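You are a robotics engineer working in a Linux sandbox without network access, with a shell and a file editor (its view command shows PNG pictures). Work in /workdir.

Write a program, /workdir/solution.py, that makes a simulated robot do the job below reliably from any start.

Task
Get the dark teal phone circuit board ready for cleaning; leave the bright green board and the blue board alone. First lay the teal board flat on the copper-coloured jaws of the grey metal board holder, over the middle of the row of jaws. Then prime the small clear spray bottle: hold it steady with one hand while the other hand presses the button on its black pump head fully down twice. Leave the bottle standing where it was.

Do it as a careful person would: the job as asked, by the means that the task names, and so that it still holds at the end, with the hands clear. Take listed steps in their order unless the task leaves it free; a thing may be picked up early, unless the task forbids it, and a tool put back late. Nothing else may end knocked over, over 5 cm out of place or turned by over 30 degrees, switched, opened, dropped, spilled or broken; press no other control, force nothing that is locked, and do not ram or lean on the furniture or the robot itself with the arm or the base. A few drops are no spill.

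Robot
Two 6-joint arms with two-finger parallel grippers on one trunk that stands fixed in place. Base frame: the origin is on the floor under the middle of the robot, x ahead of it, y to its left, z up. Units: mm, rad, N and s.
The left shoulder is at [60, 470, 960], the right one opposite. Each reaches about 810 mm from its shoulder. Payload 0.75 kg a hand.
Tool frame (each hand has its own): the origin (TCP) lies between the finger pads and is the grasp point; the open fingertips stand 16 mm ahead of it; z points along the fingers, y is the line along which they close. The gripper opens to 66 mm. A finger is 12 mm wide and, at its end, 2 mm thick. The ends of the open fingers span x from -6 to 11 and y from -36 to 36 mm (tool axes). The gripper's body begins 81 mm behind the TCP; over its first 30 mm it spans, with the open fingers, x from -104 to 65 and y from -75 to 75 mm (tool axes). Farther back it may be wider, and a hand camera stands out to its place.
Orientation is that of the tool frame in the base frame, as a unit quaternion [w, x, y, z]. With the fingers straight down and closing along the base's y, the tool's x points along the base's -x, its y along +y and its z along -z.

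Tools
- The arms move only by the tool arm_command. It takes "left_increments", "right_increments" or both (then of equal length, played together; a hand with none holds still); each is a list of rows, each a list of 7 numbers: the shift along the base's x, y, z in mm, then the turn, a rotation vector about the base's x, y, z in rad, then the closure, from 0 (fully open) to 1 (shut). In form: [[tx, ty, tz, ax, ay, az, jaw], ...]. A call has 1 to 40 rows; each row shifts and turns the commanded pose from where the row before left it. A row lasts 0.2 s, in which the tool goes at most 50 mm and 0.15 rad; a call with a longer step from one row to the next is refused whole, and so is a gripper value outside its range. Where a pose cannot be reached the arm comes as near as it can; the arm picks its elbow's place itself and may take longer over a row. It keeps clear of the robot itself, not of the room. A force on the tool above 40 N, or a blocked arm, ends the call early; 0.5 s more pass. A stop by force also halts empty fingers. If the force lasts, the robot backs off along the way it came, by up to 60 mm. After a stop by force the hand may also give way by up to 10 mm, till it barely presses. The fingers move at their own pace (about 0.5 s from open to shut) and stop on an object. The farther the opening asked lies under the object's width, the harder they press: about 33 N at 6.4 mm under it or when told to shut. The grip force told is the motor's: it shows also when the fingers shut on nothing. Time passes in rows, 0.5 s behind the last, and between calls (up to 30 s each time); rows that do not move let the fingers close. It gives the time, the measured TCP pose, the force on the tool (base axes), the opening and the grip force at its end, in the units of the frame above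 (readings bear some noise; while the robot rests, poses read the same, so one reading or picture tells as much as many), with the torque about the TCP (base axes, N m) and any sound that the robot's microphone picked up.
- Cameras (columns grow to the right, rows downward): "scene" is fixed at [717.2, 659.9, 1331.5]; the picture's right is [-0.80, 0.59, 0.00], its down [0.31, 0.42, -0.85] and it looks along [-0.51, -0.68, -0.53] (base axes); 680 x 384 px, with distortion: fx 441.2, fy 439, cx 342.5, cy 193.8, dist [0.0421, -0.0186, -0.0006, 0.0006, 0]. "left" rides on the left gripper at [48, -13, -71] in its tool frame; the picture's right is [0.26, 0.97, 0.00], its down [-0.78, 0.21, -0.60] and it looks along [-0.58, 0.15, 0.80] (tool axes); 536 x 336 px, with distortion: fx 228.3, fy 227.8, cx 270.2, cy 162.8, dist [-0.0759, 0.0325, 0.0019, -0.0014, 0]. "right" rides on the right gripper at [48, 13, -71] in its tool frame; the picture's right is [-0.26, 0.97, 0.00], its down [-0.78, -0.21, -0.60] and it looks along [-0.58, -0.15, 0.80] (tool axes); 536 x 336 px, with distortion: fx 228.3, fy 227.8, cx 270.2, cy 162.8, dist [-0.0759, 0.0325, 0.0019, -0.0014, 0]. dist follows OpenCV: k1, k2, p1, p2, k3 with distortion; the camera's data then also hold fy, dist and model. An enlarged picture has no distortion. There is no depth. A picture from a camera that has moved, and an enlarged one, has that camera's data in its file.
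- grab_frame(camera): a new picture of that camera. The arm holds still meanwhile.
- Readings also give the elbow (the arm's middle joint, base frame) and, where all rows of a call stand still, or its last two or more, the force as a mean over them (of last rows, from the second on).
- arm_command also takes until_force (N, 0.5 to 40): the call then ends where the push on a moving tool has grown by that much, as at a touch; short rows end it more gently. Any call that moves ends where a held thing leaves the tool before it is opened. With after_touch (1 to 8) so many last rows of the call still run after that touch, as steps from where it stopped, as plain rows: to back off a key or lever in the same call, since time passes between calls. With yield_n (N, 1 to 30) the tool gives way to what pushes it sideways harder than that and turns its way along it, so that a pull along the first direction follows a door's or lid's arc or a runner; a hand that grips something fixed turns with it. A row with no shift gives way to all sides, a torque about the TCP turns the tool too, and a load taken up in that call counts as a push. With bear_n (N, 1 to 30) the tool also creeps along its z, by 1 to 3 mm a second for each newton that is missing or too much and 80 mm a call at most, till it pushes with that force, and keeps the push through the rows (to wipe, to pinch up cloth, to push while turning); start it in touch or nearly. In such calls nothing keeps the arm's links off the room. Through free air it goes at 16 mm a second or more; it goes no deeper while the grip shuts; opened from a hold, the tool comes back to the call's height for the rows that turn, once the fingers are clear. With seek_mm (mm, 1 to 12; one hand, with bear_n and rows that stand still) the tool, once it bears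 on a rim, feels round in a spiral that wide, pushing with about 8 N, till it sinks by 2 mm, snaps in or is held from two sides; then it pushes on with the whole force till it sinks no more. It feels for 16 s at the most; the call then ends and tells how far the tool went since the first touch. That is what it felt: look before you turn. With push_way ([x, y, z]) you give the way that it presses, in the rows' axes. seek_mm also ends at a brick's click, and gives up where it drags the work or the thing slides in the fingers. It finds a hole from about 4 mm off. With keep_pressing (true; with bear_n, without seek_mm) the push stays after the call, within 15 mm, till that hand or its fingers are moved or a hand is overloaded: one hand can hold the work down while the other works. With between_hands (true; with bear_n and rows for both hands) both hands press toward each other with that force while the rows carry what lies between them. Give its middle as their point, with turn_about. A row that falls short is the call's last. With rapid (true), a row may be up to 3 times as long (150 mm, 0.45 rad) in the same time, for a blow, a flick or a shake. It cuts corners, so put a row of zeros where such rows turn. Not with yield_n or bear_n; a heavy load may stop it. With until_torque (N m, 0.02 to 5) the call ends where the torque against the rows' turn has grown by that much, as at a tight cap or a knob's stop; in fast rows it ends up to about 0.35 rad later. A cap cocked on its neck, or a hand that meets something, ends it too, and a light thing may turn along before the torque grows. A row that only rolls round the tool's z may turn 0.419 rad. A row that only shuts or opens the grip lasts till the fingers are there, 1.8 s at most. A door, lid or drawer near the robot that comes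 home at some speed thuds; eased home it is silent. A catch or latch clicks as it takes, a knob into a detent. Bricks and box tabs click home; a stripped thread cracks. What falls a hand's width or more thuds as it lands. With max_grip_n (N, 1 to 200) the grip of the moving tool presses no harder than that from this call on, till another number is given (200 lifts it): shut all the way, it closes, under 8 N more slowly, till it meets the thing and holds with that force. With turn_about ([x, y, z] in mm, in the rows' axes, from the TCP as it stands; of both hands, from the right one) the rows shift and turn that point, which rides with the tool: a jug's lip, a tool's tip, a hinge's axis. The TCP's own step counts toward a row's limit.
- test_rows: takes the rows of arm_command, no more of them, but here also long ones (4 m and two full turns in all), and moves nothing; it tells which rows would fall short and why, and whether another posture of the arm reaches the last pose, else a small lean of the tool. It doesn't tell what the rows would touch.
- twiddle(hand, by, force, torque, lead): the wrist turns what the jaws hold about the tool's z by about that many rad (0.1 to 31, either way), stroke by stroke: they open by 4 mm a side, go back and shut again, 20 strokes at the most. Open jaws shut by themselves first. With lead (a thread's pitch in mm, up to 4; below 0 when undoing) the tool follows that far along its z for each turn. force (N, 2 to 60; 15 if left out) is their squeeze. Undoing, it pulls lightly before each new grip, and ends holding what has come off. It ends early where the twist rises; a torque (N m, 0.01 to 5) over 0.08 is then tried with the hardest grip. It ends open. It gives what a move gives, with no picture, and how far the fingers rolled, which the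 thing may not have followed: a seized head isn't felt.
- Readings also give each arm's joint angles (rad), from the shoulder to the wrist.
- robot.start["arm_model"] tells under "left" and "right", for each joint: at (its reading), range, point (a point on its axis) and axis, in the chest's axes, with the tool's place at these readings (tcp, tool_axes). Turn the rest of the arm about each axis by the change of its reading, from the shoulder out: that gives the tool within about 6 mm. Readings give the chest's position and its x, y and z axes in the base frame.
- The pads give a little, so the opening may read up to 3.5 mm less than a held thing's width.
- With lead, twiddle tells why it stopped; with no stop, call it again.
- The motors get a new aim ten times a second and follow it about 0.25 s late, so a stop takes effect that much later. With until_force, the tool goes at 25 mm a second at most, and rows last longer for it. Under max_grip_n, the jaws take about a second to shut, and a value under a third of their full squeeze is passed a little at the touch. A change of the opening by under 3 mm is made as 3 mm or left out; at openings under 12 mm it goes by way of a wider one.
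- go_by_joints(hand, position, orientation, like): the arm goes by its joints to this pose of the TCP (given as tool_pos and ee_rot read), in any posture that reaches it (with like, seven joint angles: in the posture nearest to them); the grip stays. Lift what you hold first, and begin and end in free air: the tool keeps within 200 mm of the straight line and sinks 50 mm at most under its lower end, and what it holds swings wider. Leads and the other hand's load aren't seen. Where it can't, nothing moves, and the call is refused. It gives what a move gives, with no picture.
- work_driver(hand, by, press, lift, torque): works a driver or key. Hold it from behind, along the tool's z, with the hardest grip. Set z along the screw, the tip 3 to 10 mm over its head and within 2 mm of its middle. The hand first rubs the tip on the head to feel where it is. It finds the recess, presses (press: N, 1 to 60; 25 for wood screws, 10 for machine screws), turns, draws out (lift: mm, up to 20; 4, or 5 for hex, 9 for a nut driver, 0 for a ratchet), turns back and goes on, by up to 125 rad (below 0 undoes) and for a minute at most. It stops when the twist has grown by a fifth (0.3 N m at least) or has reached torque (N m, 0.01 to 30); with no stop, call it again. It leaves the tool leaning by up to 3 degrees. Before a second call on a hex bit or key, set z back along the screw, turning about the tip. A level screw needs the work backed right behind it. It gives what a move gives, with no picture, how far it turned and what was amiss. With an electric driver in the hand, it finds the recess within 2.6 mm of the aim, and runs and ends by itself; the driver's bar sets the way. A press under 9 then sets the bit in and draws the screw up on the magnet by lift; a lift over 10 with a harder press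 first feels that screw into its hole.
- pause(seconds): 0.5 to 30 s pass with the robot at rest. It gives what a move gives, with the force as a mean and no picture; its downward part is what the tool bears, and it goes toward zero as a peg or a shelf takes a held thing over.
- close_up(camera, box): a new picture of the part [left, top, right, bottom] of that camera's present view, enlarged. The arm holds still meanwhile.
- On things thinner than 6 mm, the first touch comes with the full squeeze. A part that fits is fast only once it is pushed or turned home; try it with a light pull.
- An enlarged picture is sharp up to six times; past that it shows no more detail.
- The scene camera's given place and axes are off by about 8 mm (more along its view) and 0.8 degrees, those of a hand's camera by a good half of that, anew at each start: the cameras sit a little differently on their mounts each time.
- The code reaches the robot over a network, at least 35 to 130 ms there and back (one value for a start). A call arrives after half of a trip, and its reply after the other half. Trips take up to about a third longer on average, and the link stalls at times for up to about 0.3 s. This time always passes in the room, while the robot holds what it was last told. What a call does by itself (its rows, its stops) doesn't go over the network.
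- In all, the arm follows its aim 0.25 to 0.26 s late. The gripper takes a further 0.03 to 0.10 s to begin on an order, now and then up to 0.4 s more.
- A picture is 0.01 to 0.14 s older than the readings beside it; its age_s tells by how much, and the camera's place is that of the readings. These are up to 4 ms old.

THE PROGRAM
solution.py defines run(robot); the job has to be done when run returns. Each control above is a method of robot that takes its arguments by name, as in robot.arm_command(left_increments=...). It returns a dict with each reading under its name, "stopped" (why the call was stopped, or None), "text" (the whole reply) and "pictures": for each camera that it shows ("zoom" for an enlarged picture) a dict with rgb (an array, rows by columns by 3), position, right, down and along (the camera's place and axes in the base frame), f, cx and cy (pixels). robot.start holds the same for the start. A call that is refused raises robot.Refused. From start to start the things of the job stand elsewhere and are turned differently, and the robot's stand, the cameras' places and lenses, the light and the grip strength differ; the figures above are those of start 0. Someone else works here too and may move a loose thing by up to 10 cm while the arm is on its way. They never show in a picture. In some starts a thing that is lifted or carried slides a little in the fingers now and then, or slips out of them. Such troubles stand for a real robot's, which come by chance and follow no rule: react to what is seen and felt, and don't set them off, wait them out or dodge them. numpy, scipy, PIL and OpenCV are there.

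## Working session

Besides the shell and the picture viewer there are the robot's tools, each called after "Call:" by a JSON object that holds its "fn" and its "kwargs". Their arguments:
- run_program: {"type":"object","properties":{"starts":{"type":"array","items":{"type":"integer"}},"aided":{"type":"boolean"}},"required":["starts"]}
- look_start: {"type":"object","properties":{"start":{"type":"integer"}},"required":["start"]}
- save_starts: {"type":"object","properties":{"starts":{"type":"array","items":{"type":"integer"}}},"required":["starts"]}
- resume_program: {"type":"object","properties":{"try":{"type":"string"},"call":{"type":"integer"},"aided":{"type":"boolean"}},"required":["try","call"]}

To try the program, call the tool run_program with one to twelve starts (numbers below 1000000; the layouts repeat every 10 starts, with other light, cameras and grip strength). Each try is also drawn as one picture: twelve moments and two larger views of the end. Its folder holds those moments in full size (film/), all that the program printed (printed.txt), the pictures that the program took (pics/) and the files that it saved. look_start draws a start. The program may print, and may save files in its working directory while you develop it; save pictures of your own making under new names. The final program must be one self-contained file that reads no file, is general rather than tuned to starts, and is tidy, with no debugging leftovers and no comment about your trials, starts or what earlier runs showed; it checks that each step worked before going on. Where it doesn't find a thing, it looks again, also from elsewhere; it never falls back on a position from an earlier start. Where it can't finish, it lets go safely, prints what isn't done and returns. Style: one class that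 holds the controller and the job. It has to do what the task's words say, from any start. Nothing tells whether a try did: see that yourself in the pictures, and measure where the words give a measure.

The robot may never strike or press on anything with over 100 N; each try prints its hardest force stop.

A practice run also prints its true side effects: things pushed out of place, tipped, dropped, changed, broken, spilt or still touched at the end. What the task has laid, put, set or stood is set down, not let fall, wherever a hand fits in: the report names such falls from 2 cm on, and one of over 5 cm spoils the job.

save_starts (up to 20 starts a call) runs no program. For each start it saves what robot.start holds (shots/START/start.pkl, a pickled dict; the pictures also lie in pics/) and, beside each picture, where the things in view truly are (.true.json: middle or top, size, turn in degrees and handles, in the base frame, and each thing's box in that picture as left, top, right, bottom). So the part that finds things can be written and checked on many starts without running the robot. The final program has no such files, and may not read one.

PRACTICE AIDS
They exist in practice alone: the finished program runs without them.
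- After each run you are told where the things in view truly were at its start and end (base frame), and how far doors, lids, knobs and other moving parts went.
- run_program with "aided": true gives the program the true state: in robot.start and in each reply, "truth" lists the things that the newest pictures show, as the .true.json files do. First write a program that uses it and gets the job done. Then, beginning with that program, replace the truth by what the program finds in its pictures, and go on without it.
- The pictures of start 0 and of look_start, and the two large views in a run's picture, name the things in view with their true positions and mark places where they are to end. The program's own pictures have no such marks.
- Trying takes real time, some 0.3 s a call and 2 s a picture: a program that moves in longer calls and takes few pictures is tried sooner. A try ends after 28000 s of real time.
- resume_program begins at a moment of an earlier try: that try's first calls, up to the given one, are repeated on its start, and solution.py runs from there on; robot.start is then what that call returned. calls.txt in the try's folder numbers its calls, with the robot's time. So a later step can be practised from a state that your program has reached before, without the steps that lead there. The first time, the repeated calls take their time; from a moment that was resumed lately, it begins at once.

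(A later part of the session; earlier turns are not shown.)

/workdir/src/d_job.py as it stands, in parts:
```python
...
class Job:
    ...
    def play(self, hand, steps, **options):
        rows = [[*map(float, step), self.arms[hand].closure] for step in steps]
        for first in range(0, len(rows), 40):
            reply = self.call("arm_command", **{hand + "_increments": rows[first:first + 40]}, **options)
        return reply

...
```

Call:
{"fn": "run_program", "kwargs": {"starts": [20,21,23,25,27]}}

```text
start 20: the program ran to its end; ended at 173 s after 117 calls; force stops 0; side effects: none; picture: runs/012_start20/film.png
truly, at the start (base frame, mm): phone mainboard middle [354.0, 294.0, 742.0], turned 97.0 degrees; board holder jaws top [521.0, 100.0, 760.0], turned -90.0 degrees; small spray bottle middle [480.0, -50.0, 792.0], turned -90.0 degrees; spray button middle [480.0, -50.0, 865.0], slid to -0.0 (shut 0.0, open 4.0); spray pump head middle [480.0, -50.0, 800.0], turned -90.0 degrees; chip clamp slider middle [473.0, 145.0, 757.0], slid to 0.0 (shut 0.0, open 20.0); chip clamp lever middle [469.0, 83.0, 757.0], turned to 0.0 degrees (shut 0.0, open 80.0); left holder jaw middle [521.0, 129.0, 757.0], slid to 0.0 (shut -4.0, open 16.0); circuit board holder middle [501.0, 100.0, 752.0], turned -90.0 degrees; holder screw knob middle [521.0, 143.0, 751.0], turned to 0.0 degrees (shut -480.0, open 1920.0); right holder jaw middle [521.0, 71.0, 757.0], slid to -0.0 (shut -4.0, open 16.0)
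truly, at the end (base frame, mm): phone mainboard middle [520.0, 100.0, 766.0], turned 90.0 degrees; board holder jaws top [521.0, 100.0, 760.0], turned -90.0 degrees; small spray bottle middle [480.0, -50.0, 792.0], turned -90.0 degrees; spray button middle [480.0, -50.0, 865.0], slid to -0.0 (shut 0.0, open 4.0); spray pump head middle [480.0, -50.0, 800.0], turned -90.0 degrees; chip clamp slider middle [473.0, 145.0, 757.0], slid to 0.0 (shut 0.0, open 20.0); chip clamp lever middle [469.0, 83.0, 757.0], turned to 0.0 degrees (shut 0.0, open 80.0); left holder jaw middle [521.0, 129.0, 757.0], slid to -0.0 (shut -4.0, open 16.0); circuit board holder middle [501.0, 100.0, 752.0], turned -90.0 degrees; holder screw knob middle [521.0, 143.0, 751.0], turned to -0.0 degrees (shut -480.0, open 1920.0); right holder jaw middle [521.0, 71.0, 757.0], slid to -0.0 (shut -4.0, open 16.0)
truly, parts that move: spray button slides from 0 (shut) to 4 (open) mm: -0 at the start, -0 to 2.9 on the way, -0 at the end; chip clamp slider slides from 0 (shut) to 20 (open) mm: 0 at the start, 0 to 0 on the way, 0 at the end; chip clamp lever turns from 0 (shut) to 80 (open) degrees: 0 at the start, 0 to 0 on the way, 0 at the end; left holder jaw slides from -4 (shut) to 16 (open) mm: 0 at the start, 0 to 0 on the way, -0 at the end; holder screw knob turns from -480 (shut) to 1920 (open) degrees: 0 at the start, 0 to 0 on the way, -0 at the end; right holder jaw slides from -4 (shut) to 16 (open) mm: -0 at the start, -0 to -0 on the way, -0 at the end
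Done: the teal board lies on the holder and the bottle is primed.

start 21: the program ran to its end; ended at 162 s after 118 calls; force stops 0; side effects: none; picture: runs/012_start21/film.png
truly, at the start (base frame, mm): phone mainboard middle [517.0, 237.0, 742.0], turned 118.0 degrees; board holder jaws top [471.0, 50.0, 760.0], turned -90.0 degrees; small spray bottle middle [430.0, -100.0, 792.0], turned -90.0 degrees; spray button middle [430.0, -100.0, 865.0], slid to -0.0 (shut 0.0, open 4.0); spray pump head middle [430.0, -100.0, 800.0], turned -90.0 degrees; chip clamp lever middle [419.0, 33.0, 757.0], turned to 0.0 degrees (shut 0.0, open 80.0); right holder jaw middle [471.0, 21.0, 757.0], slid to -0.0 (shut -4.0, open 16.0); circuit board holder middle [451.0, 50.0, 752.0], turned -90.0 degrees; chip clamp slider middle [423.0, 96.0, 757.0], slid to 0.0 (shut 0.0, open 20.0); left holder jaw middle [471.0, 79.0, 757.0], slid to 0.0 (shut -4.0, open 16.0); holder screw knob middle [471.0, 93.0, 751.0], turned to 0.0 degrees (shut -480.0, open 1920.0); phone mainboard middle [585.0, -316.0, 746.0], turned -89.0 degrees; microfibre cloth middle [653.0, -102.0, 743.0], its own corners [[555.0, -9.0, 743.0], [559.0, -195.0, 743.0], [745.0, -192.0, 743.0], [741.0, -6.0, 743.0]], 100% lying open; board tray middle [615.0, -315.0, 747.0], turned -88.0 degrees
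truly, at the end (base frame, mm): phone mainboard middle [472.0, 49.0, 766.0], turned 90.0 degrees; board holder jaws top [471.0, 50.0, 760.0], turned -90.0 degrees; small spray bottle middle [430.0, -100.0, 792.0], turned -90.0 degrees; spray button middle [430.0, -100.0, 865.0], slid to -0.0 (shut 0.0, open 4.0); spray pump head middle [430.0, -100.0, 800.0], turned -90.0 degrees; chip clamp lever middle [419.0, 33.0, 757.0], turned to 0.0 degrees (shut 0.0, open 80.0); right holder jaw middle [471.0, 21.0, 757.0], slid to 0.0 (shut -4.0, open 16.0); circuit board holder middle [450.0, 50.0, 752.0], turned -90.0 degrees; chip clamp slider middle [423.0, 96.0, 757.0], slid to 0.0 (shut 0.0, open 20.0); left holder jaw middle [471.0, 79.0, 757.0], slid to 0.0 (shut -4.0, open 16.0); holder screw knob middle [471.0, 93.0, 751.0], turned to 0.0 degrees (shut -480.0, open 1920.0); phone mainboard middle [585.0, -316.0, 746.0], turned -89.0 degrees; microfibre cloth middle [653.0, -102.0, 743.0], its own corners [[555.0, -9.0, 743.0], [559.0, -195.0, 743.0], [745.0, -192.0, 743.0], [741.0, -6.0, 743.0]], 100% lying open; board tray middle [615.0, -315.0, 747.0], turned -88.0 degrees
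truly, parts that move: spray button slides from 0 (shut) to 4 (open) mm: -0 at the start, -0 to 3.4 on the way, -0 at the end; chip clamp lever turns from 0 (shut) to 80 (open) degrees: 0 at the start, 0 to 0 on the way, 0 at the end; right holder jaw slides from -4 (shut) to 16 (open) mm: -0 at the start, -0 to -0 on the way, 0 at the end; chip clamp slider slides from 0 (shut) to 20 (open) mm: 0 at the start, 0 to 0 on the way, 0 at the end; left holder jaw slides from -4 (shut) to 16 (open) mm: 0 at the start, 0 to 0 on the way, 0 at the end; holder screw knob turns from -480 (shut) to 1920 (open) degrees: 0 at the start, 0 to 0 on the way, 0 at the end
Done: the teal board lies on the holder and the bottle is primed.

start 23: the program ran to its end; ended at 172 s after 125 calls; force stops 0; side effects: none; picture: runs/012_start23/film.png
truly, at the start (base frame, mm): phone mainboard middle [275.0, 228.0, 742.0], turned -24.0 degrees; board holder jaws top [421.0, 50.0, 760.0], turned -90.0 degrees; small spray bottle middle [380.0, -100.0, 792.0], turned -90.0 degrees; spray button middle [380.0, -100.0, 865.0], slid to -0.0 (shut 0.0, open 4.0); spray pump head middle [380.0, -100.0, 800.0], turned -90.0 degrees; chip clamp slider middle [373.0, 95.0, 757.0], slid to 0.0 (shut 0.0, open 20.0); chip clamp lever middle [369.0, 33.0, 757.0], turned to 0.0 degrees (shut 0.0, open 80.0); left holder jaw middle [421.0, 79.0, 757.0], slid to 0.0 (shut -4.0, open 16.0); holder screw knob middle [421.0, 93.0, 751.0], turned to 0.0 degrees (shut -480.0, open 1920.0); circuit board holder middle [401.0, 50.0, 752.0], turned -90.0 degrees; right holder jaw middle [421.0, 21.0, 757.0], slid to -0.0 (shut -4.0, open 16.0); cotton swab middle [588.0, 279.0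, 742.0], turned -138.0 degrees; cotton swab middle [626.0, 218.0, 742.0], turned -96.0 degrees; flat precision screwdriver middle [656.0, 44.0, 746.0], turned 14.0 degrees; cross precision screwdriver middle [671.0, 90.0, 746.0], turned -6.0 degrees
truly, at the end (base frame, mm): phone mainboard middle [422.0, 50.0, 766.0], turned 90.0 degrees; board holder jaws top [421.0, 50.0, 760.0], turned -90.0 degrees; small spray bottle middle [380.0, -101.0, 792.0], turned -90.0 degrees; spray button middle [380.0, -101.0, 865.0], slid to -0.0 (shut 0.0, open 4.0); spray pump head middle [380.0, -101.0, 800.0], turned -90.0 degrees; chip clamp slider middle [373.0, 95.0, 757.0], slid to 0.0 (shut 0.0, open 20.0); chip clamp lever middle [369.0, 33.0, 757.0], turned to 0.0 degrees (shut 0.0, open 80.0); left holder jaw middle [421.0, 79.0, 757.0], slid to -0.0 (shut -4.0, open 16.0); holder screw knob middle [421.0, 93.0, 751.0], turned to -0.0 degrees (shut -480.0, open 1920.0); circuit board holder middle [401.0, 50.0, 752.0], turned -90.0 degrees; right holder jaw middle [421.0, 21.0, 757.0], slid to -0.0 (shut -4.0, open 16.0); flat precision screwdriver middle [656.0, 44.0, 746.0], turned 14.0 degrees; cross precision screwdriver middle [671.0, 90.0, 746.0], turned -6.0 degrees
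truly, parts that move: spray button slides from 0 (shut) to 4 (open) mm: -0 at the start, -0 to 3.4 on the way, -0 at the end; chip clamp slider slides from 0 (shut) to 20 (open) mm: 0 at the start, 0 to 0 on the way, 0 at the end; chip clamp lever turns from 0 (shut) to 80 (open) degrees: 0 at the start, 0 to 0 on the way, 0 at the end; left holder jaw slides from -4 (shut) to 16 (open) mm: 0 at the start, 0 to 0 on the way, -0 at the end; holder screw knob turns from -480 (shut) to 1920 (open) degrees: 0 at the start, 0 to 0 on the way, -0 at the end; right holder jaw slides from -4 (shut) to 16 (open) mm: -0 at the start, -0 to -0 on the way, -0 at the end
Done: the teal board lies on the holder and the bottle is primed.

start 25: the program ran to its end; ended at 236 s after 174 calls; force stops 0; side effects: none; picture: runs/012_start25/film.png
truly, at the start (base frame, mm): phone mainboard middle [456.0, 244.0, 742.0], turned 25.0 degrees; board holder jaws top [521.0, 50.0, 760.0], turned -90.0 degrees; small spray bottle middle [480.0, -100.0, 792.0], turned -90.0 degrees; spray button middle [480.0, -100.0, 865.0], slid to -0.0 (shut 0.0, open 4.0); spray pump head middle [480.0, -100.0, 800.0], turned -90.0 degrees; chip clamp slider middle [473.0, 95.0, 757.0], slid to 0.0 (shut 0.0, open 20.0); chip clamp lever middle [469.0, 33.0, 757.0], turned to 0.0 degrees (shut 0.0, open 80.0); left holder jaw middle [521.0, 79.0, 757.0], slid to 0.0 (shut -4.0, open 16.0); circuit board holder middle [501.0, 50.0, 752.0], turned -90.0 degrees; holder screw knob middle [521.0, 93.0, 751.0], turned to 0.0 degrees (shut -480.0, open 1920.0); right holder jaw middle [521.0, 21.0, 757.0], slid to -0.0 (shut -4.0, open 16.0)
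truly, at the end (base frame, mm): phone mainboard middle [522.0, 49.0, 766.0], turned 90.0 degrees; board holder jaws top [521.0, 50.0, 760.0], turned -90.0 degrees; small spray bottle middle [480.0, -100.0, 792.0], turned -90.0 degrees; spray button middle [480.0, -100.0, 865.0], slid to -0.0 (shut 0.0, open 4.0); spray pump head middle [480.0, -100.0, 800.0], turned -90.0 degrees; chip clamp lever middle [469.0, 33.0, 757.0], turned to 0.0 degrees (shut 0.0, open 80.0); right holder jaw middle [521.0, 21.0, 757.0], slid to -0.0 (shut -4.0, open 16.0); circuit board holder middle [501.0, 50.0, 752.0], turned -90.0 degrees; chip clamp slider middle [473.0, 95.0, 757.0], slid to 0.0 (shut 0.0, open 20.0); left holder jaw middle [521.0, 79.0, 757.0], slid to -0.0 (shut -4.0, open 16.0); holder screw knob middle [521.0, 93.0, 751.0], turned to -0.0 degrees (shut -480.0, open 1920.0); microfibre cloth middle [703.0, -102.0, 743.0], its own corners [[605.0, -9.0, 743.0], [609.0, -195.0, 743.0], [795.0, -192.0, 743.0], [791.0, -7.0, 743.0]], 100% lying open; flat precision screwdriver middle [756.0, 44.0, 746.0], turned 14.0 degrees; phone mainboard middle [635.0, -316.0, 746.0], turned -89.0 degrees; board tray middle [665.0, -315.0, 747.0], turned -88.0 degrees; cross precision screwdriver middle [771.0, 90.0, 746.0], turned -6.0 degrees
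truly, parts that move: spray button slides from 0 (shut) to 4 (open) mm: -0 at the start, -0 to -0 on the way, -0 at the end; chip clamp slider slides from 0 (shut) to 20 (open) mm: 0 at the start, 0 to 0 on the way, 0 at the end; chip clamp lever turns from 0 (shut) to 80 (open) degrees: 0 at the start, 0 to 0 on the way, 0 at the end; left holder jaw slides from -4 (shut) to 16 (open) mm: 0 at the start, 0 to 0 on the way, -0 at the end; holder screw knob turns from -480 (shut) to 1920 (open) degrees: 0 at the start, 0 to 0 on the way, -0 at the end; right holder jaw slides from -4 (shut) to 16 (open) mm: -0 at the start, -0 to -0 on the way, -0 at the end
Letting go, since the left hand cannot get to the bottle.
Letting go, since the left hand cannot get to the bottle.
Letting go, since the left hand cannot get to the bottle.
Letting go, since it found no way there; nothing moved.
Letting go, since the left hand cannot get to the bottle.
Letting go, since it found no way there; nothing moved.
Not done: the bottle had 0 of 2 presses and may not stand as it did.
Letting go, since it found no way there; nothing moved.
Letting go, since it found no way there; nothing moved.

start 27: the program ran to its end; ended at 239 s after 163 calls; force stops 1, the hardest at 40 N; side effects: none; picture: runs/012_start27/film.png
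truly, at the start (base frame, mm): phone mainboard middle [307.0, 279.0, 742.0], turned -34.0 degrees; board holder jaws top [421.0, 100.0, 760.0], turned -90.0 degrees; small spray bottle middle [380.0, -50.0, 792.0], turned -90.0 degrees; spray button middle [380.0, -50.0, 865.0], slid to -0.0 (shut 0.0, open 4.0); spray pump head middle [380.0, -50.0, 800.0], turned -90.0 degrees; chip clamp lever middle [369.0, 83.0, 757.0], turned to 0.0 degrees (shut 0.0, open 80.0); right holder jaw middle [421.0, 71.0, 757.0], slid to -0.0 (shut -4.0, open 16.0); circuit board holder middle [401.0, 100.0, 752.0], turned -90.0 degrees; left holder jaw middle [421.0, 129.0, 757.0], slid to 0.0 (shut -4.0, open 16.0); chip clamp slider middle [373.0, 146.0, 757.0], slid to 0.0 (shut 0.0, open 20.0); holder screw knob middle [421.0, 143.0, 751.0], turned to 0.0 degrees (shut -480.0, open 1920.0); microfibre cloth middle [603.0, -52.0, 743.0], its own corners [[505.0, 41.0, 743.0], [509.0, -145.0, 743.0], [695.0, -142.0, 743.0], [691.0, 44.0, 743.0]], 100% lying open; phone mainboard middle [535.0, -266.0, 746.0], turned -89.0 degrees; board tray middle [565.0, -265.0, 747.0], turned -88.0 degrees; cotton swab middle [588.0, 330.0, 742.0], turned -138.0 degrees; phone mainboard middle [600.0, -264.0, 746.0], turned -86.0 degrees
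truly, at the end (base frame, mm): phone mainboard middle [423.0, 98.0, 766.0], turned -90.0 degrees; board holder jaws top [421.0, 100.0, 760.0], turned -90.0 degrees; small spray bottle middle [379.0, -49.0, 792.0], turned -91.0 degrees; spray button middle [379.0, -49.0, 865.0], slid to -0.0 (shut 0.0, open 4.0); spray pump head middle [379.0, -49.0, 800.0], turned -91.0 degrees; chip clamp lever middle [369.0, 83.0, 757.0], turned to 0.0 degrees (shut 0.0, open 80.0); right holder jaw middle [421.0, 71.0, 757.0], slid to 0.0 (shut -4.0, open 16.0); circuit board holder middle [401.0, 100.0, 752.0], turned -90.0 degrees; left holder jaw middle [421.0, 129.0, 757.0], slid to 0.0 (shut -4.0, open 16.0); chip clamp slider middle [373.0, 145.0, 757.0], slid to 0.0 (shut 0.0, open 20.0); holder screw knob middle [421.0, 143.0, 751.0], turned to 0.0 degrees (shut -480.0, open 1920.0); microfibre cloth middle [603.0, -52.0, 743.0], its own corners [[505.0, 41.0, 743.0], [509.0, -145.0, 743.0], [695.0, -142.0, 743.0], [691.0, 44.0, 743.0]], 100% lying open; phone mainboard middle [535.0, -266.0, 746.0], turned -89.0 degrees; board tray middle [565.0, -265.0, 747.0], turned -88.0 degrees; phone mainboard middle [600.0, -264.0, 746.0], turned -86.0 degrees; cotton swab middle [626.0, 268.0, 742.0], turned -96.0 degrees
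truly, parts that move: spray button slides from 0 (shut) to 4 (open) mm: -0 at the start, -0 to 3.6 on the way, -0 at the end; chip clamp lever turns from 0 (shut) to 80 (open) degrees: 0 at the start, 0 to 0 on the way, 0 at the end; right holder jaw slides from -4 (shut) to 16 (open) mm: -0 at the start, -0 to -0 on the way, 0 at the end; left holder jaw slides from -4 (shut) to 16 (open) mm: 0 at the start, 0 to 0 on the way, 0 at the end; chip clamp slider slides from 0 (shut) to 20 (open) mm: 0 at the start, 0 to 0 on the way, 0 at the end; holder screw knob turns from -480 (shut) to 1920 (open) degrees: 0 at the start, 0 to 0 on the way, 0 at the end
Letting go, since a move was stopped: stopped in row 3 (right hand): the force on the tool passed its limit at 40 N (the readings are from after the stop) (hand on the other arm); the commanded pose is now the measured one.
Done: the teal board lies on the holder and the bottle is primed.
```

```bash
cd /workdir && for s in 20 21 23 27; do echo == $s; sed -n '/PRESS/,/grip c.* right (66/p' runs/012_start$s/notes.txt | cut -c1-175 | sed 's/rows [0-9]* at//; s/arm_command//' | grep -v "bottle n" | sed "s/None \['heard: click'\].*/CLICK/"; done
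```

```text
== 20
 PRESS top [478.2 -45.  890.2] elbow 0.87 lean 9
   c85 t123.0 right  [480.9 -45.  896.5] err [2.7 0.  3.3]/[ 0.4 -0.6 -0.1] F [2.9 3.6 6.2]
   c86 t124.2 right  [478.4 -44.4 893.9] err [0.2 0.6 0.7]/[-0.  -0.2  0. ] F [-0.2  0.   4.7]
   c87 t125.4 right  [475.9 -46.3 888.1] err [ 0.   0.3 -1.6]/[-0.1 -0.1 -0. ] F [19.7 18.1 11.7]
   ! 88  126.6 CLICK
   c88 t126.6 right  [476.1 -46.  887.3] err [-0.6  0.9  1.6]/[ 0.   0.1 -0. ] F [17.6 16.3 13.8]
   c89 t127.9 right  [476.6 -45.5 887. ] err [-0.7  2.   5.3]/[0.3 0.  0. ] F [13.6 12.6 15.6]
   c90 t129.7 right  [474.6 -48.8 892.8] err [-2.2 -1.9 -9.2]/[-1.  1.  0.] F [-0.8  0.7 -8.4]
   c91 t130.9 right  [477.6 -46.3 901.5] err [ 0.8  0.6 -0.5]/[0.2 0.2 0.1] F [17.4 17.5 -0.5]
 PRESS top [479.6 -44.2 889. ] elbow 0.86 lean 9
   c93 t132.6 right  [479.4 -44.8 897.8] err [-0.1 -0.5  5.9]/[ 0.1 -0.7  0.1] F [-18.9 -21.1  -2.8]
   c94 t133.8 right  [480.2 -44.5 893.9] err [ 0.6 -0.2  2. ]/[ 0.4 -0.1 -0.2] F [-11.2 -10.3   1.1]
   c95 t135.1 right  [479.  -45.2 890.3] err [1.7 0.9 0.9]/[ 0.2 -0.3 -0.2] F [4.  2.8 6.2]
   ! 96  136.3 CLICK
   c96 t136.3 right  [478.9 -45.2 887.9] err [2.7 1.6 2.7]/[ 0.3 -0.5 -0.2] F [17.2 16.2 13.9]
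   c97 t137.5 right  [478.8 -45.3 887.6] err [3.5 2.1 6.6]/[ 0.7 -0.8 -0.2] F [ 5.3  5.6 11.6]
   c98 t139.3 right  [480.9 -45.1 898.4] err [ 2.7  0.9 -2.3]/[ 0.2 -0.3 -0.4] F [ 3.6  3.2 -5.4]
   c99 t141.6 right  [472.5 -53.3 962.9] err [ 0.   2.3 -4.2]/[-0.6  0.5  0.4] F [ 4.7  5.2 -6.7]
 grip c100 right (66.0,) w 65.9 0.1 at [472.3 -53.8 965.4]
== 21
 PRESS top [440.5 -99.1 878.1] elbow 1.07 lean 0
   c86 t115.7 right  [439.4 -99.4 886.5] err [-1.  -0.3  5.4]/[ 0.3 -0.3  0.2] F [ 7.8  9.5 11.9]
   c87 t116.9 right  [440.1 -98.6 886.8] err [-0.4  0.5  5.7]/[ 0.2 -0.4  0.2] F [-11.8 -10.1   8.8]
   ! 88  118.1 CLICK
   c88 t118.1 right  [440.  -99.  885.8] err [0.8 2.2 2.7]/[ 0.7 -0.2 -0.3] F [ 5.2  7.9 16.8]
   c89 t119.3 right  [439.4 -99.4 884.4] err [1.2 3.4 5.2]/[ 0.9 -0.4 -0.4] F [ 1.4  3.4 16. ]
   c90 t121.0 right  [442.2 -97.5 887.6] err [ 2.4  0.7 -2.4]/[-0.  -0.1 -0.3] F [-14.5 -15.5   4.7]
   c91 t122.2 right  [440.  -98.5 887.7] err [ 0.2 -0.3 -2.3]/[-0.1  0.2 -0.2] F [17.6 17.2  2.1]
   c92 t123.4 right  [439.4 -98.8 888. ] err [-0.4 -0.6 -2. ]/[-0.   0.1 -0.2] F [10.   7.6 -1.2]
   c93 t124.6 right  [438.1 -98.  888.9] err [-1.7  0.2 -1.1]/[-0.3  0.2  0.6] F [-2.9 -4.1 -7.1]
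 PRESS top [440.3 -99.1 876.9] elbow 1.07 lean 0
   ! 95  126.1 CLICK
   c95 t126.1 right  [439.2 -97.4 884.6] err [-1.1  1.7  4.7]/[ 0.3 -0.5  0.3] F [ 9.2 11.7 16.6]
   c96 t127.3 right  [439.2 -97.2 885.8] err [-1.1  1.9  5.9]/[ 0.4 -0.3  0.1] F [-15.7 -12.1   9.4]
   c97 t128.5 right  [438.9 -97.4 884.8] err [-0.1  3.2  2.6]/[ 0.8 -0.2 -0.3] F [ 4.1  8.7 18.1]
   c98 t130.3 right  [440.2 -97.2 886.7] err [ 0.6  1.1 -2.1]/[ 0.4 -0.1 -0.3] F [-13.4 -11.3   7.4]
   c99 t132.4 right  [438.2 -96.9 942.9] err [  2.   -3.8 -13.6]/[-1.7  0.8 -0.2] F [ 0.6 -0.7 -7.4]
   c100 t133.8 right  [438.2 -93.6 956.4] err [ 1.9 -0.5 -0.1]/[-0. -0. -0.] F [ 5.2  3.9 -4.2]
 grip c101 right (66.0,) w 65.9 0.0 at [437.4 -92.7 956.4]
== 23
 PRESS top [382.1 -97.7 887.6] elbow 1.33 lean 0
   c92 t125.0 right  [380.6 -98.2 892.4] err [-1.5 -0.5  1.8]/[0.1 0.1 0.2] F [2.1 4.2 6.3]
   c93 t126.2 right  [383.1 -99.3 888.3] err [ 1.  -1.6 -2.3]/[-0.1 -0.  -0.2] F [-14.6 -15.9  -1.8]
   c94 t127.3 right  [382.5 -98.5 888.1] err [1.8 0.5 3.7]/[ 0.1 -0.6 -0.1] F [-0.9 -3.1  5.1]
   c95 t128.5 right  [382.4 -98.4 888. ] err [3.5 1.4 7.6]/[ 0.5 -0.9 -0.1] F [-3.2 -5.   8. ]
   c96 t129.6 right  [382.5 -98.6 887.3] err [ 5.4  2.1 10.8]/[ 0.9 -1.2 -0.2] F [ 6.7  5.3 14.1]
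   ! 97  130.8 CLICK
   c97 t130.8 right  [381.9 -98.7 885.3] err [ 6.6  2.8 12.8]/[ 1.1 -1.7 -0.1] F [11.8 10.3 16.8]
   c98 t131.9 right  [381.7 -98.8 884.5] err [ 7.7  3.4 15.9]/[ 1.4 -1.8 -0.2] F [ 5.4  3.7 16.7]
   c99 t133.7 right  [382.  -96.2 899.7] err [0.2 1.3 0.1]/[-0.1  0.2 -0.2] F [-3.1 -4.2 -8.6]
 PRESS top [380.9 -97.4 886.8] elbow 1.31 lean 0
   c101 t135.2 right  [380.1 -97.5 889. ] err [-0.8 -0.1 -0.8]/[0.2 0.1 0.3] F [14.5 17.5 -0.9]
   c102 t136.4 right  [380.6 -97.1 888. ] err [0.8 2.  3.5]/[ 0.6 -0.5  0. ] F [ 8.7 10.  11. ]
   c103 t137.5 right  [380.6 -97.4 887.1] err [2.  3.7 6.6]/[ 1.  -1.1  0.1] F [4.1 3.8 8. ]
   c104 t138.7 right  [380.3 -97.6 886.9] err [ 2.8  5.1 10.3]/[ 1.3 -1.4 -0.1] F [ 4.7  6.  11. ]
   ! 105  139.8 CLICK
   c105 t139.8 right  [379.3 -98.1 884.8] err [ 2.7  6.1 12.2]/[ 1.8 -1.6 -0.1] F [14.4 16.9 16.6]
   c106 t141.0 right  [379.2 -98.2 884.7] err [ 2.4  7.  16. ]/[ 1.9 -1.7 -0.1] F [ 7.7  9.4 17.2]
   c107 t142.7 right  [379.6 -97.3 899. ] err [-0.9 -0.2  0.2]/[-0.1 -0.2  0.2] F [-1.2 -2.7 -8.7]
   c108 t144.9 right  [377.5 -92.8 968.7] err [ 0.2  2.8 -0.2]/[ 0.  0. -0.] F [-1.7 -3.1 -9.8]
 grip c109 right (66.0,) w 66.1 0.0 at [377.3 -92.6 969.7]
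== 27
 PRESS top [375.4 -41.9 892.8] elbow 1.10 lean 0
   c82 t119.0 right  [374.  -41.3 896.5] err [-1.3  0.6  0.7]/[-0.1  0.1 -0. ] F [4.1 4.2 6.2]
   c83 t120.2 right  [373.9 -42.4 893.6] err [-0.3  0.8  0.5]/[ 0.4 -0.1  0.1] F [ 9.6 12.9 10.9]
   c84 t121.5 right  [373.9 -42.4 893.2] err [-0.4  2.   4.1]/[ 1.1 -0.3 -0.1] F [13.4 18.2 14.6]
   c85 t122.7 right  [373.9 -42.4 893.4] err [-0.5  3.2  8.4]/[ 1.5 -0.6 -0.2] F [14.  17.1 17.9]
   c86 t123.9 right  [374.2 -42.1 893.2] err [-0.3  4.8 12.2]/[ 2.  -0.8 -0.3] F [12.4 15.2 19.7]
   c87 t125.1 right  [374.2 -42.1 893.1] err [-0.1  6.4 16.2]/[ 2.4 -0.9 -0.3] F [ 2.9  3.4 17.5]
   c88 t126.4 right  [374.2 -42.  893.1] err [ 0.1  8.1 20.2]/[ 2.9 -1.  -0.5] F [ 6.1  8.2 21.1]
   c89 t127.6 right  [374.  -41.9 893. ] err [ 0.2 10.  24.1]/[ 3.6 -1.4 -0.4] F [12.8 17.7 25.8]
   c90 t128.8 right  [373.6 -42.1 893. ] err [-0.1 11.7 28.1]/[ 4.2 -1.5 -0.5] F [ 3.   5.4 25.3]
   ! 91  130.3 stopped in row 3 (right hand): the force on the tool passed its limit at 40 N (the readings are from after the stop) (hand on the other arm); the com
 RECOVER RuntimeError: a move was stopped: stopped in row 3 (right hand): the force on the tool passed its limit at 40 N (the readings are from after the stop) (hand on the ot
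   c92 t132.6 right  [374.4 -46.4 956.8] err [ 1.5  1.4 -7. ]/[-0.6  0.6  0. ] F [-0.7  0.1 -8.9]
 grip c93 right (66.0,) w 66.0 0.0 at [374.6 -46.4 958.5]
 PRESS top [377.9 -39.7 893.8] elbow 1.04 lean 0
   c121 t178.2 right  [376.4 -39.3 896.6] err [-1.5  0.4 -0.2]/[-0.  -0.1  0.2] F [1.6 2.4 5.2]
   c122 t179.5 right  [376.3 -40.1 894.2] err [-0.5  1.5  1.6]/[ 0.4 -0.2  0.2] F [6.5 7.5 9.1]
   c123 t180.7 right  [376.2 -40.1 892.7] err [-0.9  2.9  4.2]/[ 0.6 -0.3  0.2] F [ 8.8 13.5 14.7]
   c124 t181.9 right  [376.4 -40.1 892.1] err [-1.   4.2  7.6]/[ 1.  -0.3  0.1] F [10.  15.8 16.5]
   c125 t183.2 right  [375.9 -40.5 892. ] err [-1.6  5.1 11.6]/[ 1.5 -0.5  0.1] F [12.7 16.9 18.7]
   c126 t184.4 right  [375.9 -40.4 891.8] err [-2.3  6.2 15.4]/[ 1.9 -0.3  0. ] F [ 9.3 14.2 20.5]
   c127 t185.6 right  [376.  -40.4 891.6] err [-2.8  7.3 19.2]/[ 2.4 -0.5 -0.2] F [ 9.4 14.6 21.7]
   c128 t186.9 right  [376.3 -40.1 891.5] err [-3.   8.7 23.1]/[ 2.8 -0.7 -0.3] F [ 9.3 12.5 25.3]
   c129 t188.1 right  [376.6 -40.  891.6] err [-2.8 10.2 27.2]/[ 3.2 -0.7 -0.4] F [ 2.6  4.2 28.3]
   ! 130  189.3 CLICK
   c130 t189.3 right  [377.2 -39.7 891.6] err [-2.1 12.1 31.2]/[ 3.9 -1.2 -0.4] F [ 5.4  9.6 30.6]
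   c131 t190.6 right  [377.1 -39.8 891.5] err [-1.4 13.9 35. ]/[ 4.5 -1.4 -0.5] F [10.3 14.8 32.3]
   c132 t192.4 right  [377.4 -39.1 913.1] err [-1.   1.2  7.3]/[ 0.8 -0.8  0. ] F [ -8.2 -10.2  -7. ]
   c133 t193.6 right  [378.8 -40.5 899.2] err [ 0.4 -0.2 -6.5]/[-0.6  0.4 -0.1] F [ -8.7 -10.3   1. ]
   c134 t194.9 right  [379.  -42.2 901.2] err [ 0.6 -1.9 -4.5]/[-0.7  0.6  0.2] F [ 5.8  8.4 -6.2]
   c135 t196.1 right  [377.2 -39.7 906.3] err [-1.2  0.6  0.6]/[-0.2  0.3  0.2] F [ 6.2  8.  -4.4]
 PRESS top [378.5 -40.2 894. ] elbow 1.04 lean 0
   c137 t198.0 right  [379.6 -38.2 900.7] err [1.1 2.1 3.7]/[ 0.2 -0.5 -0.2] F [15.2 21.6  0.7]
   c138 t199.2 right  [378.3 -40.3 894.2] err [-0.2 -0.1 -2.8]/[ 0.3  0.1 -0.2] F [12.4 17.3  3.6]
   c139 t200.5 right  [377.5 -40.6 893.5] err [-0.1  1.5  3.4]/[ 0.7 -0.5  0.1] F [4.5 7.4 7.8]
   c140 t201.7 right  [377.2 -40.8 893. ] err [-0.   2.7  7. ]/[ 0.9 -0.5  0.1] F [11.4 19.1 12.5]
   c141 t202.9 right  [377.  -40.9 892.2] err [-0.1  3.8 10.2]/[ 1.2 -0.7  0.2] F [ 9.4 15.5 13.3]
   c142 t204.2 right  [376.5 -41.2 891.7] err [-0.7  4.5 13.7]/[ 1.6 -0.8  0.2] F [11.6 18.9 16.3]
   ! 143  205.4 CLICK
   c143 t205.4 right  [376.5 -41.  890.8] err [-1.3  5.6 16.9]/[ 1.9 -0.7  0.3] F [11.1 18.3 17.7]
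   c144 t206.6 right  [376.6 -40.8 889.9] err [-1.8  6.8 20.1]/[ 2.3 -0.7  0.3] F [ 1.9  8.9 18.4]
   c145 t208.5 right  [378.9 -41.1 912.2] err [-0.2 -0.1  6.2]/[ 0.3 -0.5  0.3] F [-4.9 -5.7 -8.1]
   c146 t210.7 right  [385.  -44.6 980.5] err [ 3.3  1.  -1.5]/[0. 0. 0.] F [-6.9 -8.1 -8.7]
 grip c147 right (66.0,) w 66.0 0.1 at [385.4 -44.9 980.5]
```

```bash
cd /workdir && sed -n '/calib.*right/,$p' runs/012_start25/notes.txt | cut -c1-165 | head -42; tail -12 runs/012_start25/notes.txt | cut -c1-200; tail -5 runs/012_start25/calls.txt | cut -c1-300
```

```text
 calib #22 right match 0.96 [-4.2  4.1 -0.2]/[ 0.4 -0.2  0.3]
  #23 right bottle n 52 match 0.82 shown 1.00 [ 473.2 -104.3  736.9]/[-0.1  2.  -2. ] d [0.65, 0.65, 0.65, 0.65, 0.65]
  #24 right bottle n 7 match 0.82 shown 1.00 [ 473.4 -103.9  736.6]/[-0.1  2.2  0.2] d [ 0.2  0.4 -0.2]/[0.  0.2 2.2]
   c61 t90.0 left rows 11 at [423.2 -29.  862. ] err [-1.4  3.1 -1.9]/[0.3 0.1 0.2] F [-9.  13.6  6.7]
  #25 left bottle n 52 match 0.58 shown 0.77 [ 481.9 -117.1  749.9]/[-2.6 -3.1 -0.3] d [0.44, 0.44, 0.43, 0.42, 0.42]
  #26 left bottle n 7 match 0.65 shown 0.77 [ 476.2 -111.   749.1]/[-1.1 -1.3 -0.6] d [-5.8  6.1 -0.8]/[ 1.6  1.8 -0.3]
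   c64 t96.3 left rows 5 at [432.  -54.2 837.8] err [-2.   1.4 -2.9]/[ 0.3  0.2 -0.2] F [-7.9 13.3  8.6]
  #27 left bottle n 7 match 0.68 shown 0.80 [ 477.3 -111.4  749.2]/[-1.6 -2.  -3.5] d [ 1.1 -0.4  0.1]/[-0.5 -0.8 -3.5]
   c66 t98.2 left rows 5 at [454.7 -82.2 831.8] err [ 0.1  0.2 -0.3]/[ 0.2 -0.1  0.1] F [-10.7  16.2   7.2]
  #28 left bottle n 7 match 0.69 shown 0.77 [ 475.1 -108.6  748.8]/[-0.5 -0.7 -0.3] d [-2.2  2.9 -0.3]/[ 1.2  1.2 -0.3]
   c68 t100.2 left rows 5 at [ 475.7 -106.3  822.5] err [ 1.2  2.1 -1.7]/[-0.5  0.   0.3] F [-12.9  18.1   7.7]
   c69 t101.4 left rows 3 at [ 473.  -111.6  825. ] err [-1.5 -3.2  0.8]/[-0.  -0.3 -0.1] F [-5.3  8.1 -2.5]
   c70 t102.5 left rows 3 at [ 476.5 -109.1  824.9] err [ 2.  -0.7  0.7]/[ 0.  -0.2 -0.2] F [  8.1 -13.6  -9.7]
  #29 left bottle n 7 match 0.59 shown 0.76 [ 475.3 -107.6  748.4]/[-0.4 -0.8 -0.9] d [ 0.2  0.9 -0.5]/[ 0.2 -0.1 -0.9]
   c72 t104.1 left rows 3 at [ 473.7 -106.7  818.9] err [-1.   0.9 -4.9]/[0.2 0.3 0. ] F [ 14.  -18.2 -10.1]
   c73 t105.3 left rows 3 at [ 473.6 -106.2  817.8] err [-1.1  1.4 -6. ]/[0.8 0.4 0.1] F [-0.2  1.3 -9.3]
   c74 t106.6 left rows 3 at [ 474.6 -108.3  823.1] err [-0.1 -0.7 -0.7]/[ 0.   0.2 -0.1] F [-1.8  1.2 -7.9]
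  #30 left bottle n 7 match 0.63 shown 0.77 [ 478.4 -111.6  748.6]/[-2.5 -2.5 -1.8] d [ 3.  -4.   0.3]/[-2.1 -1.7 -1.8]
   c76 t108.1 left rows 3 at [ 476.4 -110.7  836.8] err [ 0.9 -1.9 12.9]/[-1.3 -0.7  0. ] F [-1.3  0.1  5.8]
   c77 t109.5 left rows 4 at [ 475.4 -109.4  826.3] err [-0.1 -0.6  2.4]/[-0.3 -0.2 -0.2] F [-0.9  0.9  4.4]
   c78 t110.8 left rows 3 at [ 476.  -107.6  822.6] err [ 0.5  1.2 -1.3]/[0.2 0.  0.3] F [-3.2  6.5  5.4]
  #31 left bottle n 7 match 0.59 shown 0.76 [ 475.7 -107.7  747.9]/[-0.9 -1.7 -4.2] d [-2.7  3.8 -0.7]/[ 1.7  0.7 -4.2]
   c80 t112.3 left rows 3 at [ 473.1 -106.8  815.6] err [-0.8  0.1 -7.7]/[ 0.6  0.3 -0.3] F [ 12.7 -17.1 -12.8]
   c81 t113.5 left rows 3 at [ 472.9 -105.9  822.7] err [-1.   1.1 -0.6]/[0.3 0.4 0.4] F [ 12.4 -14.5 -12.2]
   c82 t114.7 left rows 3 at [ 473.1 -106.9  826.2] err [-0.8  0.1  2.9]/[-0.6 -0.2 -0.3] F [-4.6  2.7  5. ]
  #32 left bottle n 7 match 0.68 shown 0.77 [ 477.8 -111.3  748.6]/[-2.3 -2.2 -1.4] d [ 2.1 -3.6  0.8]/[-1.3 -0.6 -1.4]
 RECOVER RuntimeError: the left hand cannot get to the bottle ['prime_bottle', 'hold_bottle', 'approach']
   c84 t117.2 left rows 8 at [433.2 -53.2 842.5] err [ 0.5 -1.1  1.2]/[ 0.4 -0.2  0.2] F [  9.7 -14.9 -10.9]
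   c85 t120.0 left rows 11 at [433.  -55.5 953.6] err [-0.2 -2.3 -1.4]/[-0.1  0.2 -0.4] F [ 1.  -2.  -9.7]
   c87 t122.7 left rows 5 at [401.2  -5.2 956. ] err [0.3 0.3 1. ]/[-0.1  0.2 -0.1] F [ 6.2 -9.8 -9.6]
   c88 t124.2 right rows 5 at [ 450.3 -116.5  985.7] err [-1.2  0.4 -0.5]/[-0.3  0.1  0.5] F [-15.9 -16.2  -7.1]
  #33 right bottle n 52 match 0.81 shown 1.00 [ 472.6 -105.   738.8]/[ 0.1  1.5 -2.3] d [0.65, 0.64, 0.64, 0.64, 0.64]
  #34 right bottle n 7 match 0.70 shown 1.00 [ 473.3 -104.5  734.3]/[-0.5  2.5 -6.6] d [ 0.7  0.5 -4.5]/[-0.6  1.  -4.3]
   c91 t131.0 left rows 10 at [425.7 -27.  859.2] err [-0.9  4.1 -2.3]/[0.2 0.  0.5] F [-9.9 12.3  6.1]
  #35 left bottle n 52 match 0.58 shown 0.77 [ 482.  -118.8  750.1]/[-3.2 -3.4  0.6] d [0.44, 0.43, 0.42, 0.41, 0.4]
  #36 left bottle n 7 match 0.70 shown 0.79 [ 476.8 -112.5  749.2]/[-1.6 -1.5  5.7] d [-5.2  6.3 -0.9]/[1.5 2.  5.1]
   c94 t137.1 left rows 5 at [434.9 -55.3 839.2] err [-0.3  0.4 -0.9]/[-0.   0.1  0.1] F [-7.9 13.2  8.1]
  #37 left bottle n 7 match 0.65 shown 0.79 [ 476.4 -111.6  749.4]/[ -1.1  -1.3 -10.8] d [-0.4  0.9  0.2]/[  0.6   0.1 -10.8]
   c96 t139.0 left rows 5 at [453.6 -82.5 831.4] err [-1.6  0.4 -1.4]/[-0.  -0.  -0.5] F [-12.3  14.7   7.6]
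  #38 left bottle n 7 match 0.68 shown 0.78 [ 475.1 -109.4  748.8]/[-0.8 -0.9  1.4] d [-1.3  2.2 -0.6]/[0.4 0.3 1.4]
   c98 t141.0 left rows 5 at [ 475.9 -106.3  823.5] err [ 1.6  2.6 -0.7]/[-0.3  0.   0.7] F [-12.1  17.8   8. ]
   c99 t142.2 left rows 3 at [ 474.2 -110.6  822.2] err [-0.1 -1.7 -2. ]/[ 0.4 -0.1 -0.2] F [-13.2  18.5   7.8]
   c164 t226.7 left rows 3 at [ 474.3 -109.3  824.5] err [-0.4 -0.3  0.5]/[-0.1  0.   0.1] F [-13.3  18.2   8.5]
  #61 left bottle n 7 match 0.60 shown 0.76 [ 475.2 -107.9  747.9]/[-0.9 -1.5 -2.3] d [-1.9  3.8 -0.8]/[ 1.6  0.6 -2.3]
   c166 t228.3 left rows 3 at [ 473.8 -108.   819. ] err [ 0.2 -0.9 -4.3]/[-0.2  0.1  0.1] F [ 12.2 -17.  -12.9]
   c167 t229.4 left rows 3 at [ 472.7 -106.9  821.8] err [-0.9  0.2 -1.5]/[-0. -0. -0.] F [ 12.  -18.1 -14.3]
   c168 t230.6 left rows 3 at [ 473.7 -106.2  822.7] err [ 0.1  1.  -0.6]/[ 0.4  0.4 -0. ] F [ -0.2  -2.1 -10.6]
  #62 left bottle n 7 match 0.65 shown 0.77 [ 477.7 -111.8  748.5]/[-2.5 -2.5 -4.1] d [ 2.5 -3.9  0.7]/[-1.4 -1.  -4.1]
 RECOVER RuntimeError: the left hand cannot get to the bottle ['prime_bottle', 'hold_bottle', 'approach']
   c170 t233.2 left rows 8 at [437.1 -52.  844.4] err [ 3.1 -1.   5. ]/[-0.5 -0.3  0.2] F [ 11.  -15.1 -11.2]
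   c171 t235.9 left rows 11 at [440.3 -51.6 954.1] err [ 3.2  0.4 -0.9]/[0.6 0.1 0.3] F [  1.1   2.6 -10. ]
 RECOVER Refused: it found no way there; nothing moved ['prime_bottle', 'travel', 'call', 'f']
 RECOVER Refused: it found no way there; nothing moved ['park', 'travel', 'call', 'f']
 RECOVER Refused: it found no way there; nothing moved ['park', 'travel', 'call', 'f']
166 229.4 s arm_command
167 230.6 s arm_command
168 230.7 s close_up
169 233.2 s arm_command
170 235.9 s arm_command
```

```bash
cd /workdir && ls runs/012_start27/film | head -20; sed -n '/calib.*right/,/PRESS/p' runs/012_start21/notes.txt | grep "right bottle" | cut -c1-150;  sed -n '/calib.*right/,$p' runs/012_start27/notes.txt | grep "right bottle\|grip c.*left (0" | cut -c1-150
```

```text
00_0s.png
01_5s.png
02_22s.png
03_41s.png
04_59s.png
05_79s.png
06_106s.png
07_126s.png
08_152s.png
09_181s.png
10_212s.png
11_239s.png
  #23 right bottle n 52 match 0.78 shown 1.00 [ 449.2 -114.5  723. ]/[-4.2 -1.8  9.4] d [0.62, 0.61, 0.58, 0.54, 0.53]
  #24 right bottle n 7 match 0.79 shown 1.00 [ 448.4 -113.9  727.9]/[-3.9 -2.1 10.2] d [-0.8  0.6  4.9]/[ 0.3 -0.3  0.8]
  #31 right bottle n 7 match 0.64 shown 1.00 [ 448.1 -113.   730.7]/[-3.7 -3.6 -3.9] d [-0.3  1.   2.8]/[ 0.1 -1.2 -3.9]
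  #32 right bottle n 7 match 0.63 shown 0.99 [ 446.7 -111.5  732.4]/[-3.7 -3.3 -4. ] d [-1.4  1.4  1.7]/[ 0.2  0.  -4. ]
  #33 right bottle n 7 match 0.57 shown 0.95 [ 446.4 -111.1  730.7]/[-4.2 -2.8  7.3] d [-0.3  0.4 -1.7]/[-0.5  0.6  7.3]
  #36 right bottle n 7 match 0.57 shown 1.00 [ 455.7 -110.8  732.4]/[-2.4 -6.1 -2.5] d [ 9.  -0.2  2.9]/[ 1.4 -3.1 -2.3]
  #23 right bottle n 52 match 0.82 shown 1.00 [367.9 -31.5 740.9]/[ 3.3  2.3 -3.8] d [0.66, 0.65, 0.65, 0.62, 0.62]
  #24 right bottle n 7 match 0.86 shown 1.00 [367.9 -31.6 743.5]/[ 3.4  2.1 -2.5] d [-0.  -0.1  2.6]/[ 0.1 -0.3  1.3]
 grip c70 left (0, 10.0) w 34.1 9.0 at [380.1 -57.4 820.7]
  #30 right bottle n 7 match 0.66 shown 1.00 [371.  -32.2 743.9]/[ 3.9  0.7 -3.4] d [ 3.1 -0.6  0.4]/[ 0.4 -1.2 -3.5]
  #31 right bottle n 7 match 0.67 shown 0.99 [372.6 -31.9 746.8]/[ 5.2 -0.   2.4] d [1.7 0.3 2.9]/[ 1.3 -0.7  2.3]
  #32 right bottle n 7 match 0.64 shown 0.95 [371.  -34.7 747. ]/[ 3.7  1.3 -0.6] d [-1.6 -2.8  0.1]/[-1.5  1.2 -0.6]
  #33 right bottle n 7 match 0.63 shown 0.96 [370.6 -34.3 745.1]/[ 3.7  1.3 -1.8] d [-0.4  0.4 -1.9]/[-0.1  0.1 -1.8]
  #34 right bottle n 52 match 0.74 shown 1.00 [367.4 -29.1 741.9]/[  3.3   2.3 -11. ] d [0.59, 0.59, 0.59, 0.58, 0.58]
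  #35 right bottle n 7 match 0.78 shown 1.00 [367.2 -29.4 745.5]/[  3.6   2.  -11.7] d [-0.2 -0.3  3.6]/[ 0.3 -0.3 -0.7]
 grip c113 left (0, 10.0) w 34.6 10.2 at [380.3 -55.2 820.4]
  #41 right bottle n 7 match 0.69 shown 1.00 [368.7 -32.1 744.9]/[ 2.7  2.7 -4.6] d [ 1.5 -2.7 -0.6]/[-1.1  1.2 -4.6]
  #42 right bottle n 7 match 0.67 shown 1.00 [370.1 -33.5 744. ]/[ 2.8  2.4 -3.4] d [ 1.3 -1.4 -0.9]/[-0.2 -0.1 -3.4]
  #43 right bottle n 7 match 0.66 shown 0.95 [370.1 -34.4 746. ]/[2.9 2.4 2.7] d [ 0.  -0.9  2. ]/[0.1 0.  2.7]
  #44 right bottle n 7 match 0.68 shown 0.94 [369.7 -33.3 746.4]/[3.5 2.8 1.9] d [-0.4  1.1  0.3]/[0.7 0.3 1.9]
  #45 right bottle n 7 match 0.94 shown 1.00 [368.1 -30.6 744. ]/[  3.4   2.  -10.1] d [-1.7  2.7 -2.4]/[ -0.3  -0.5 -10.1]
```

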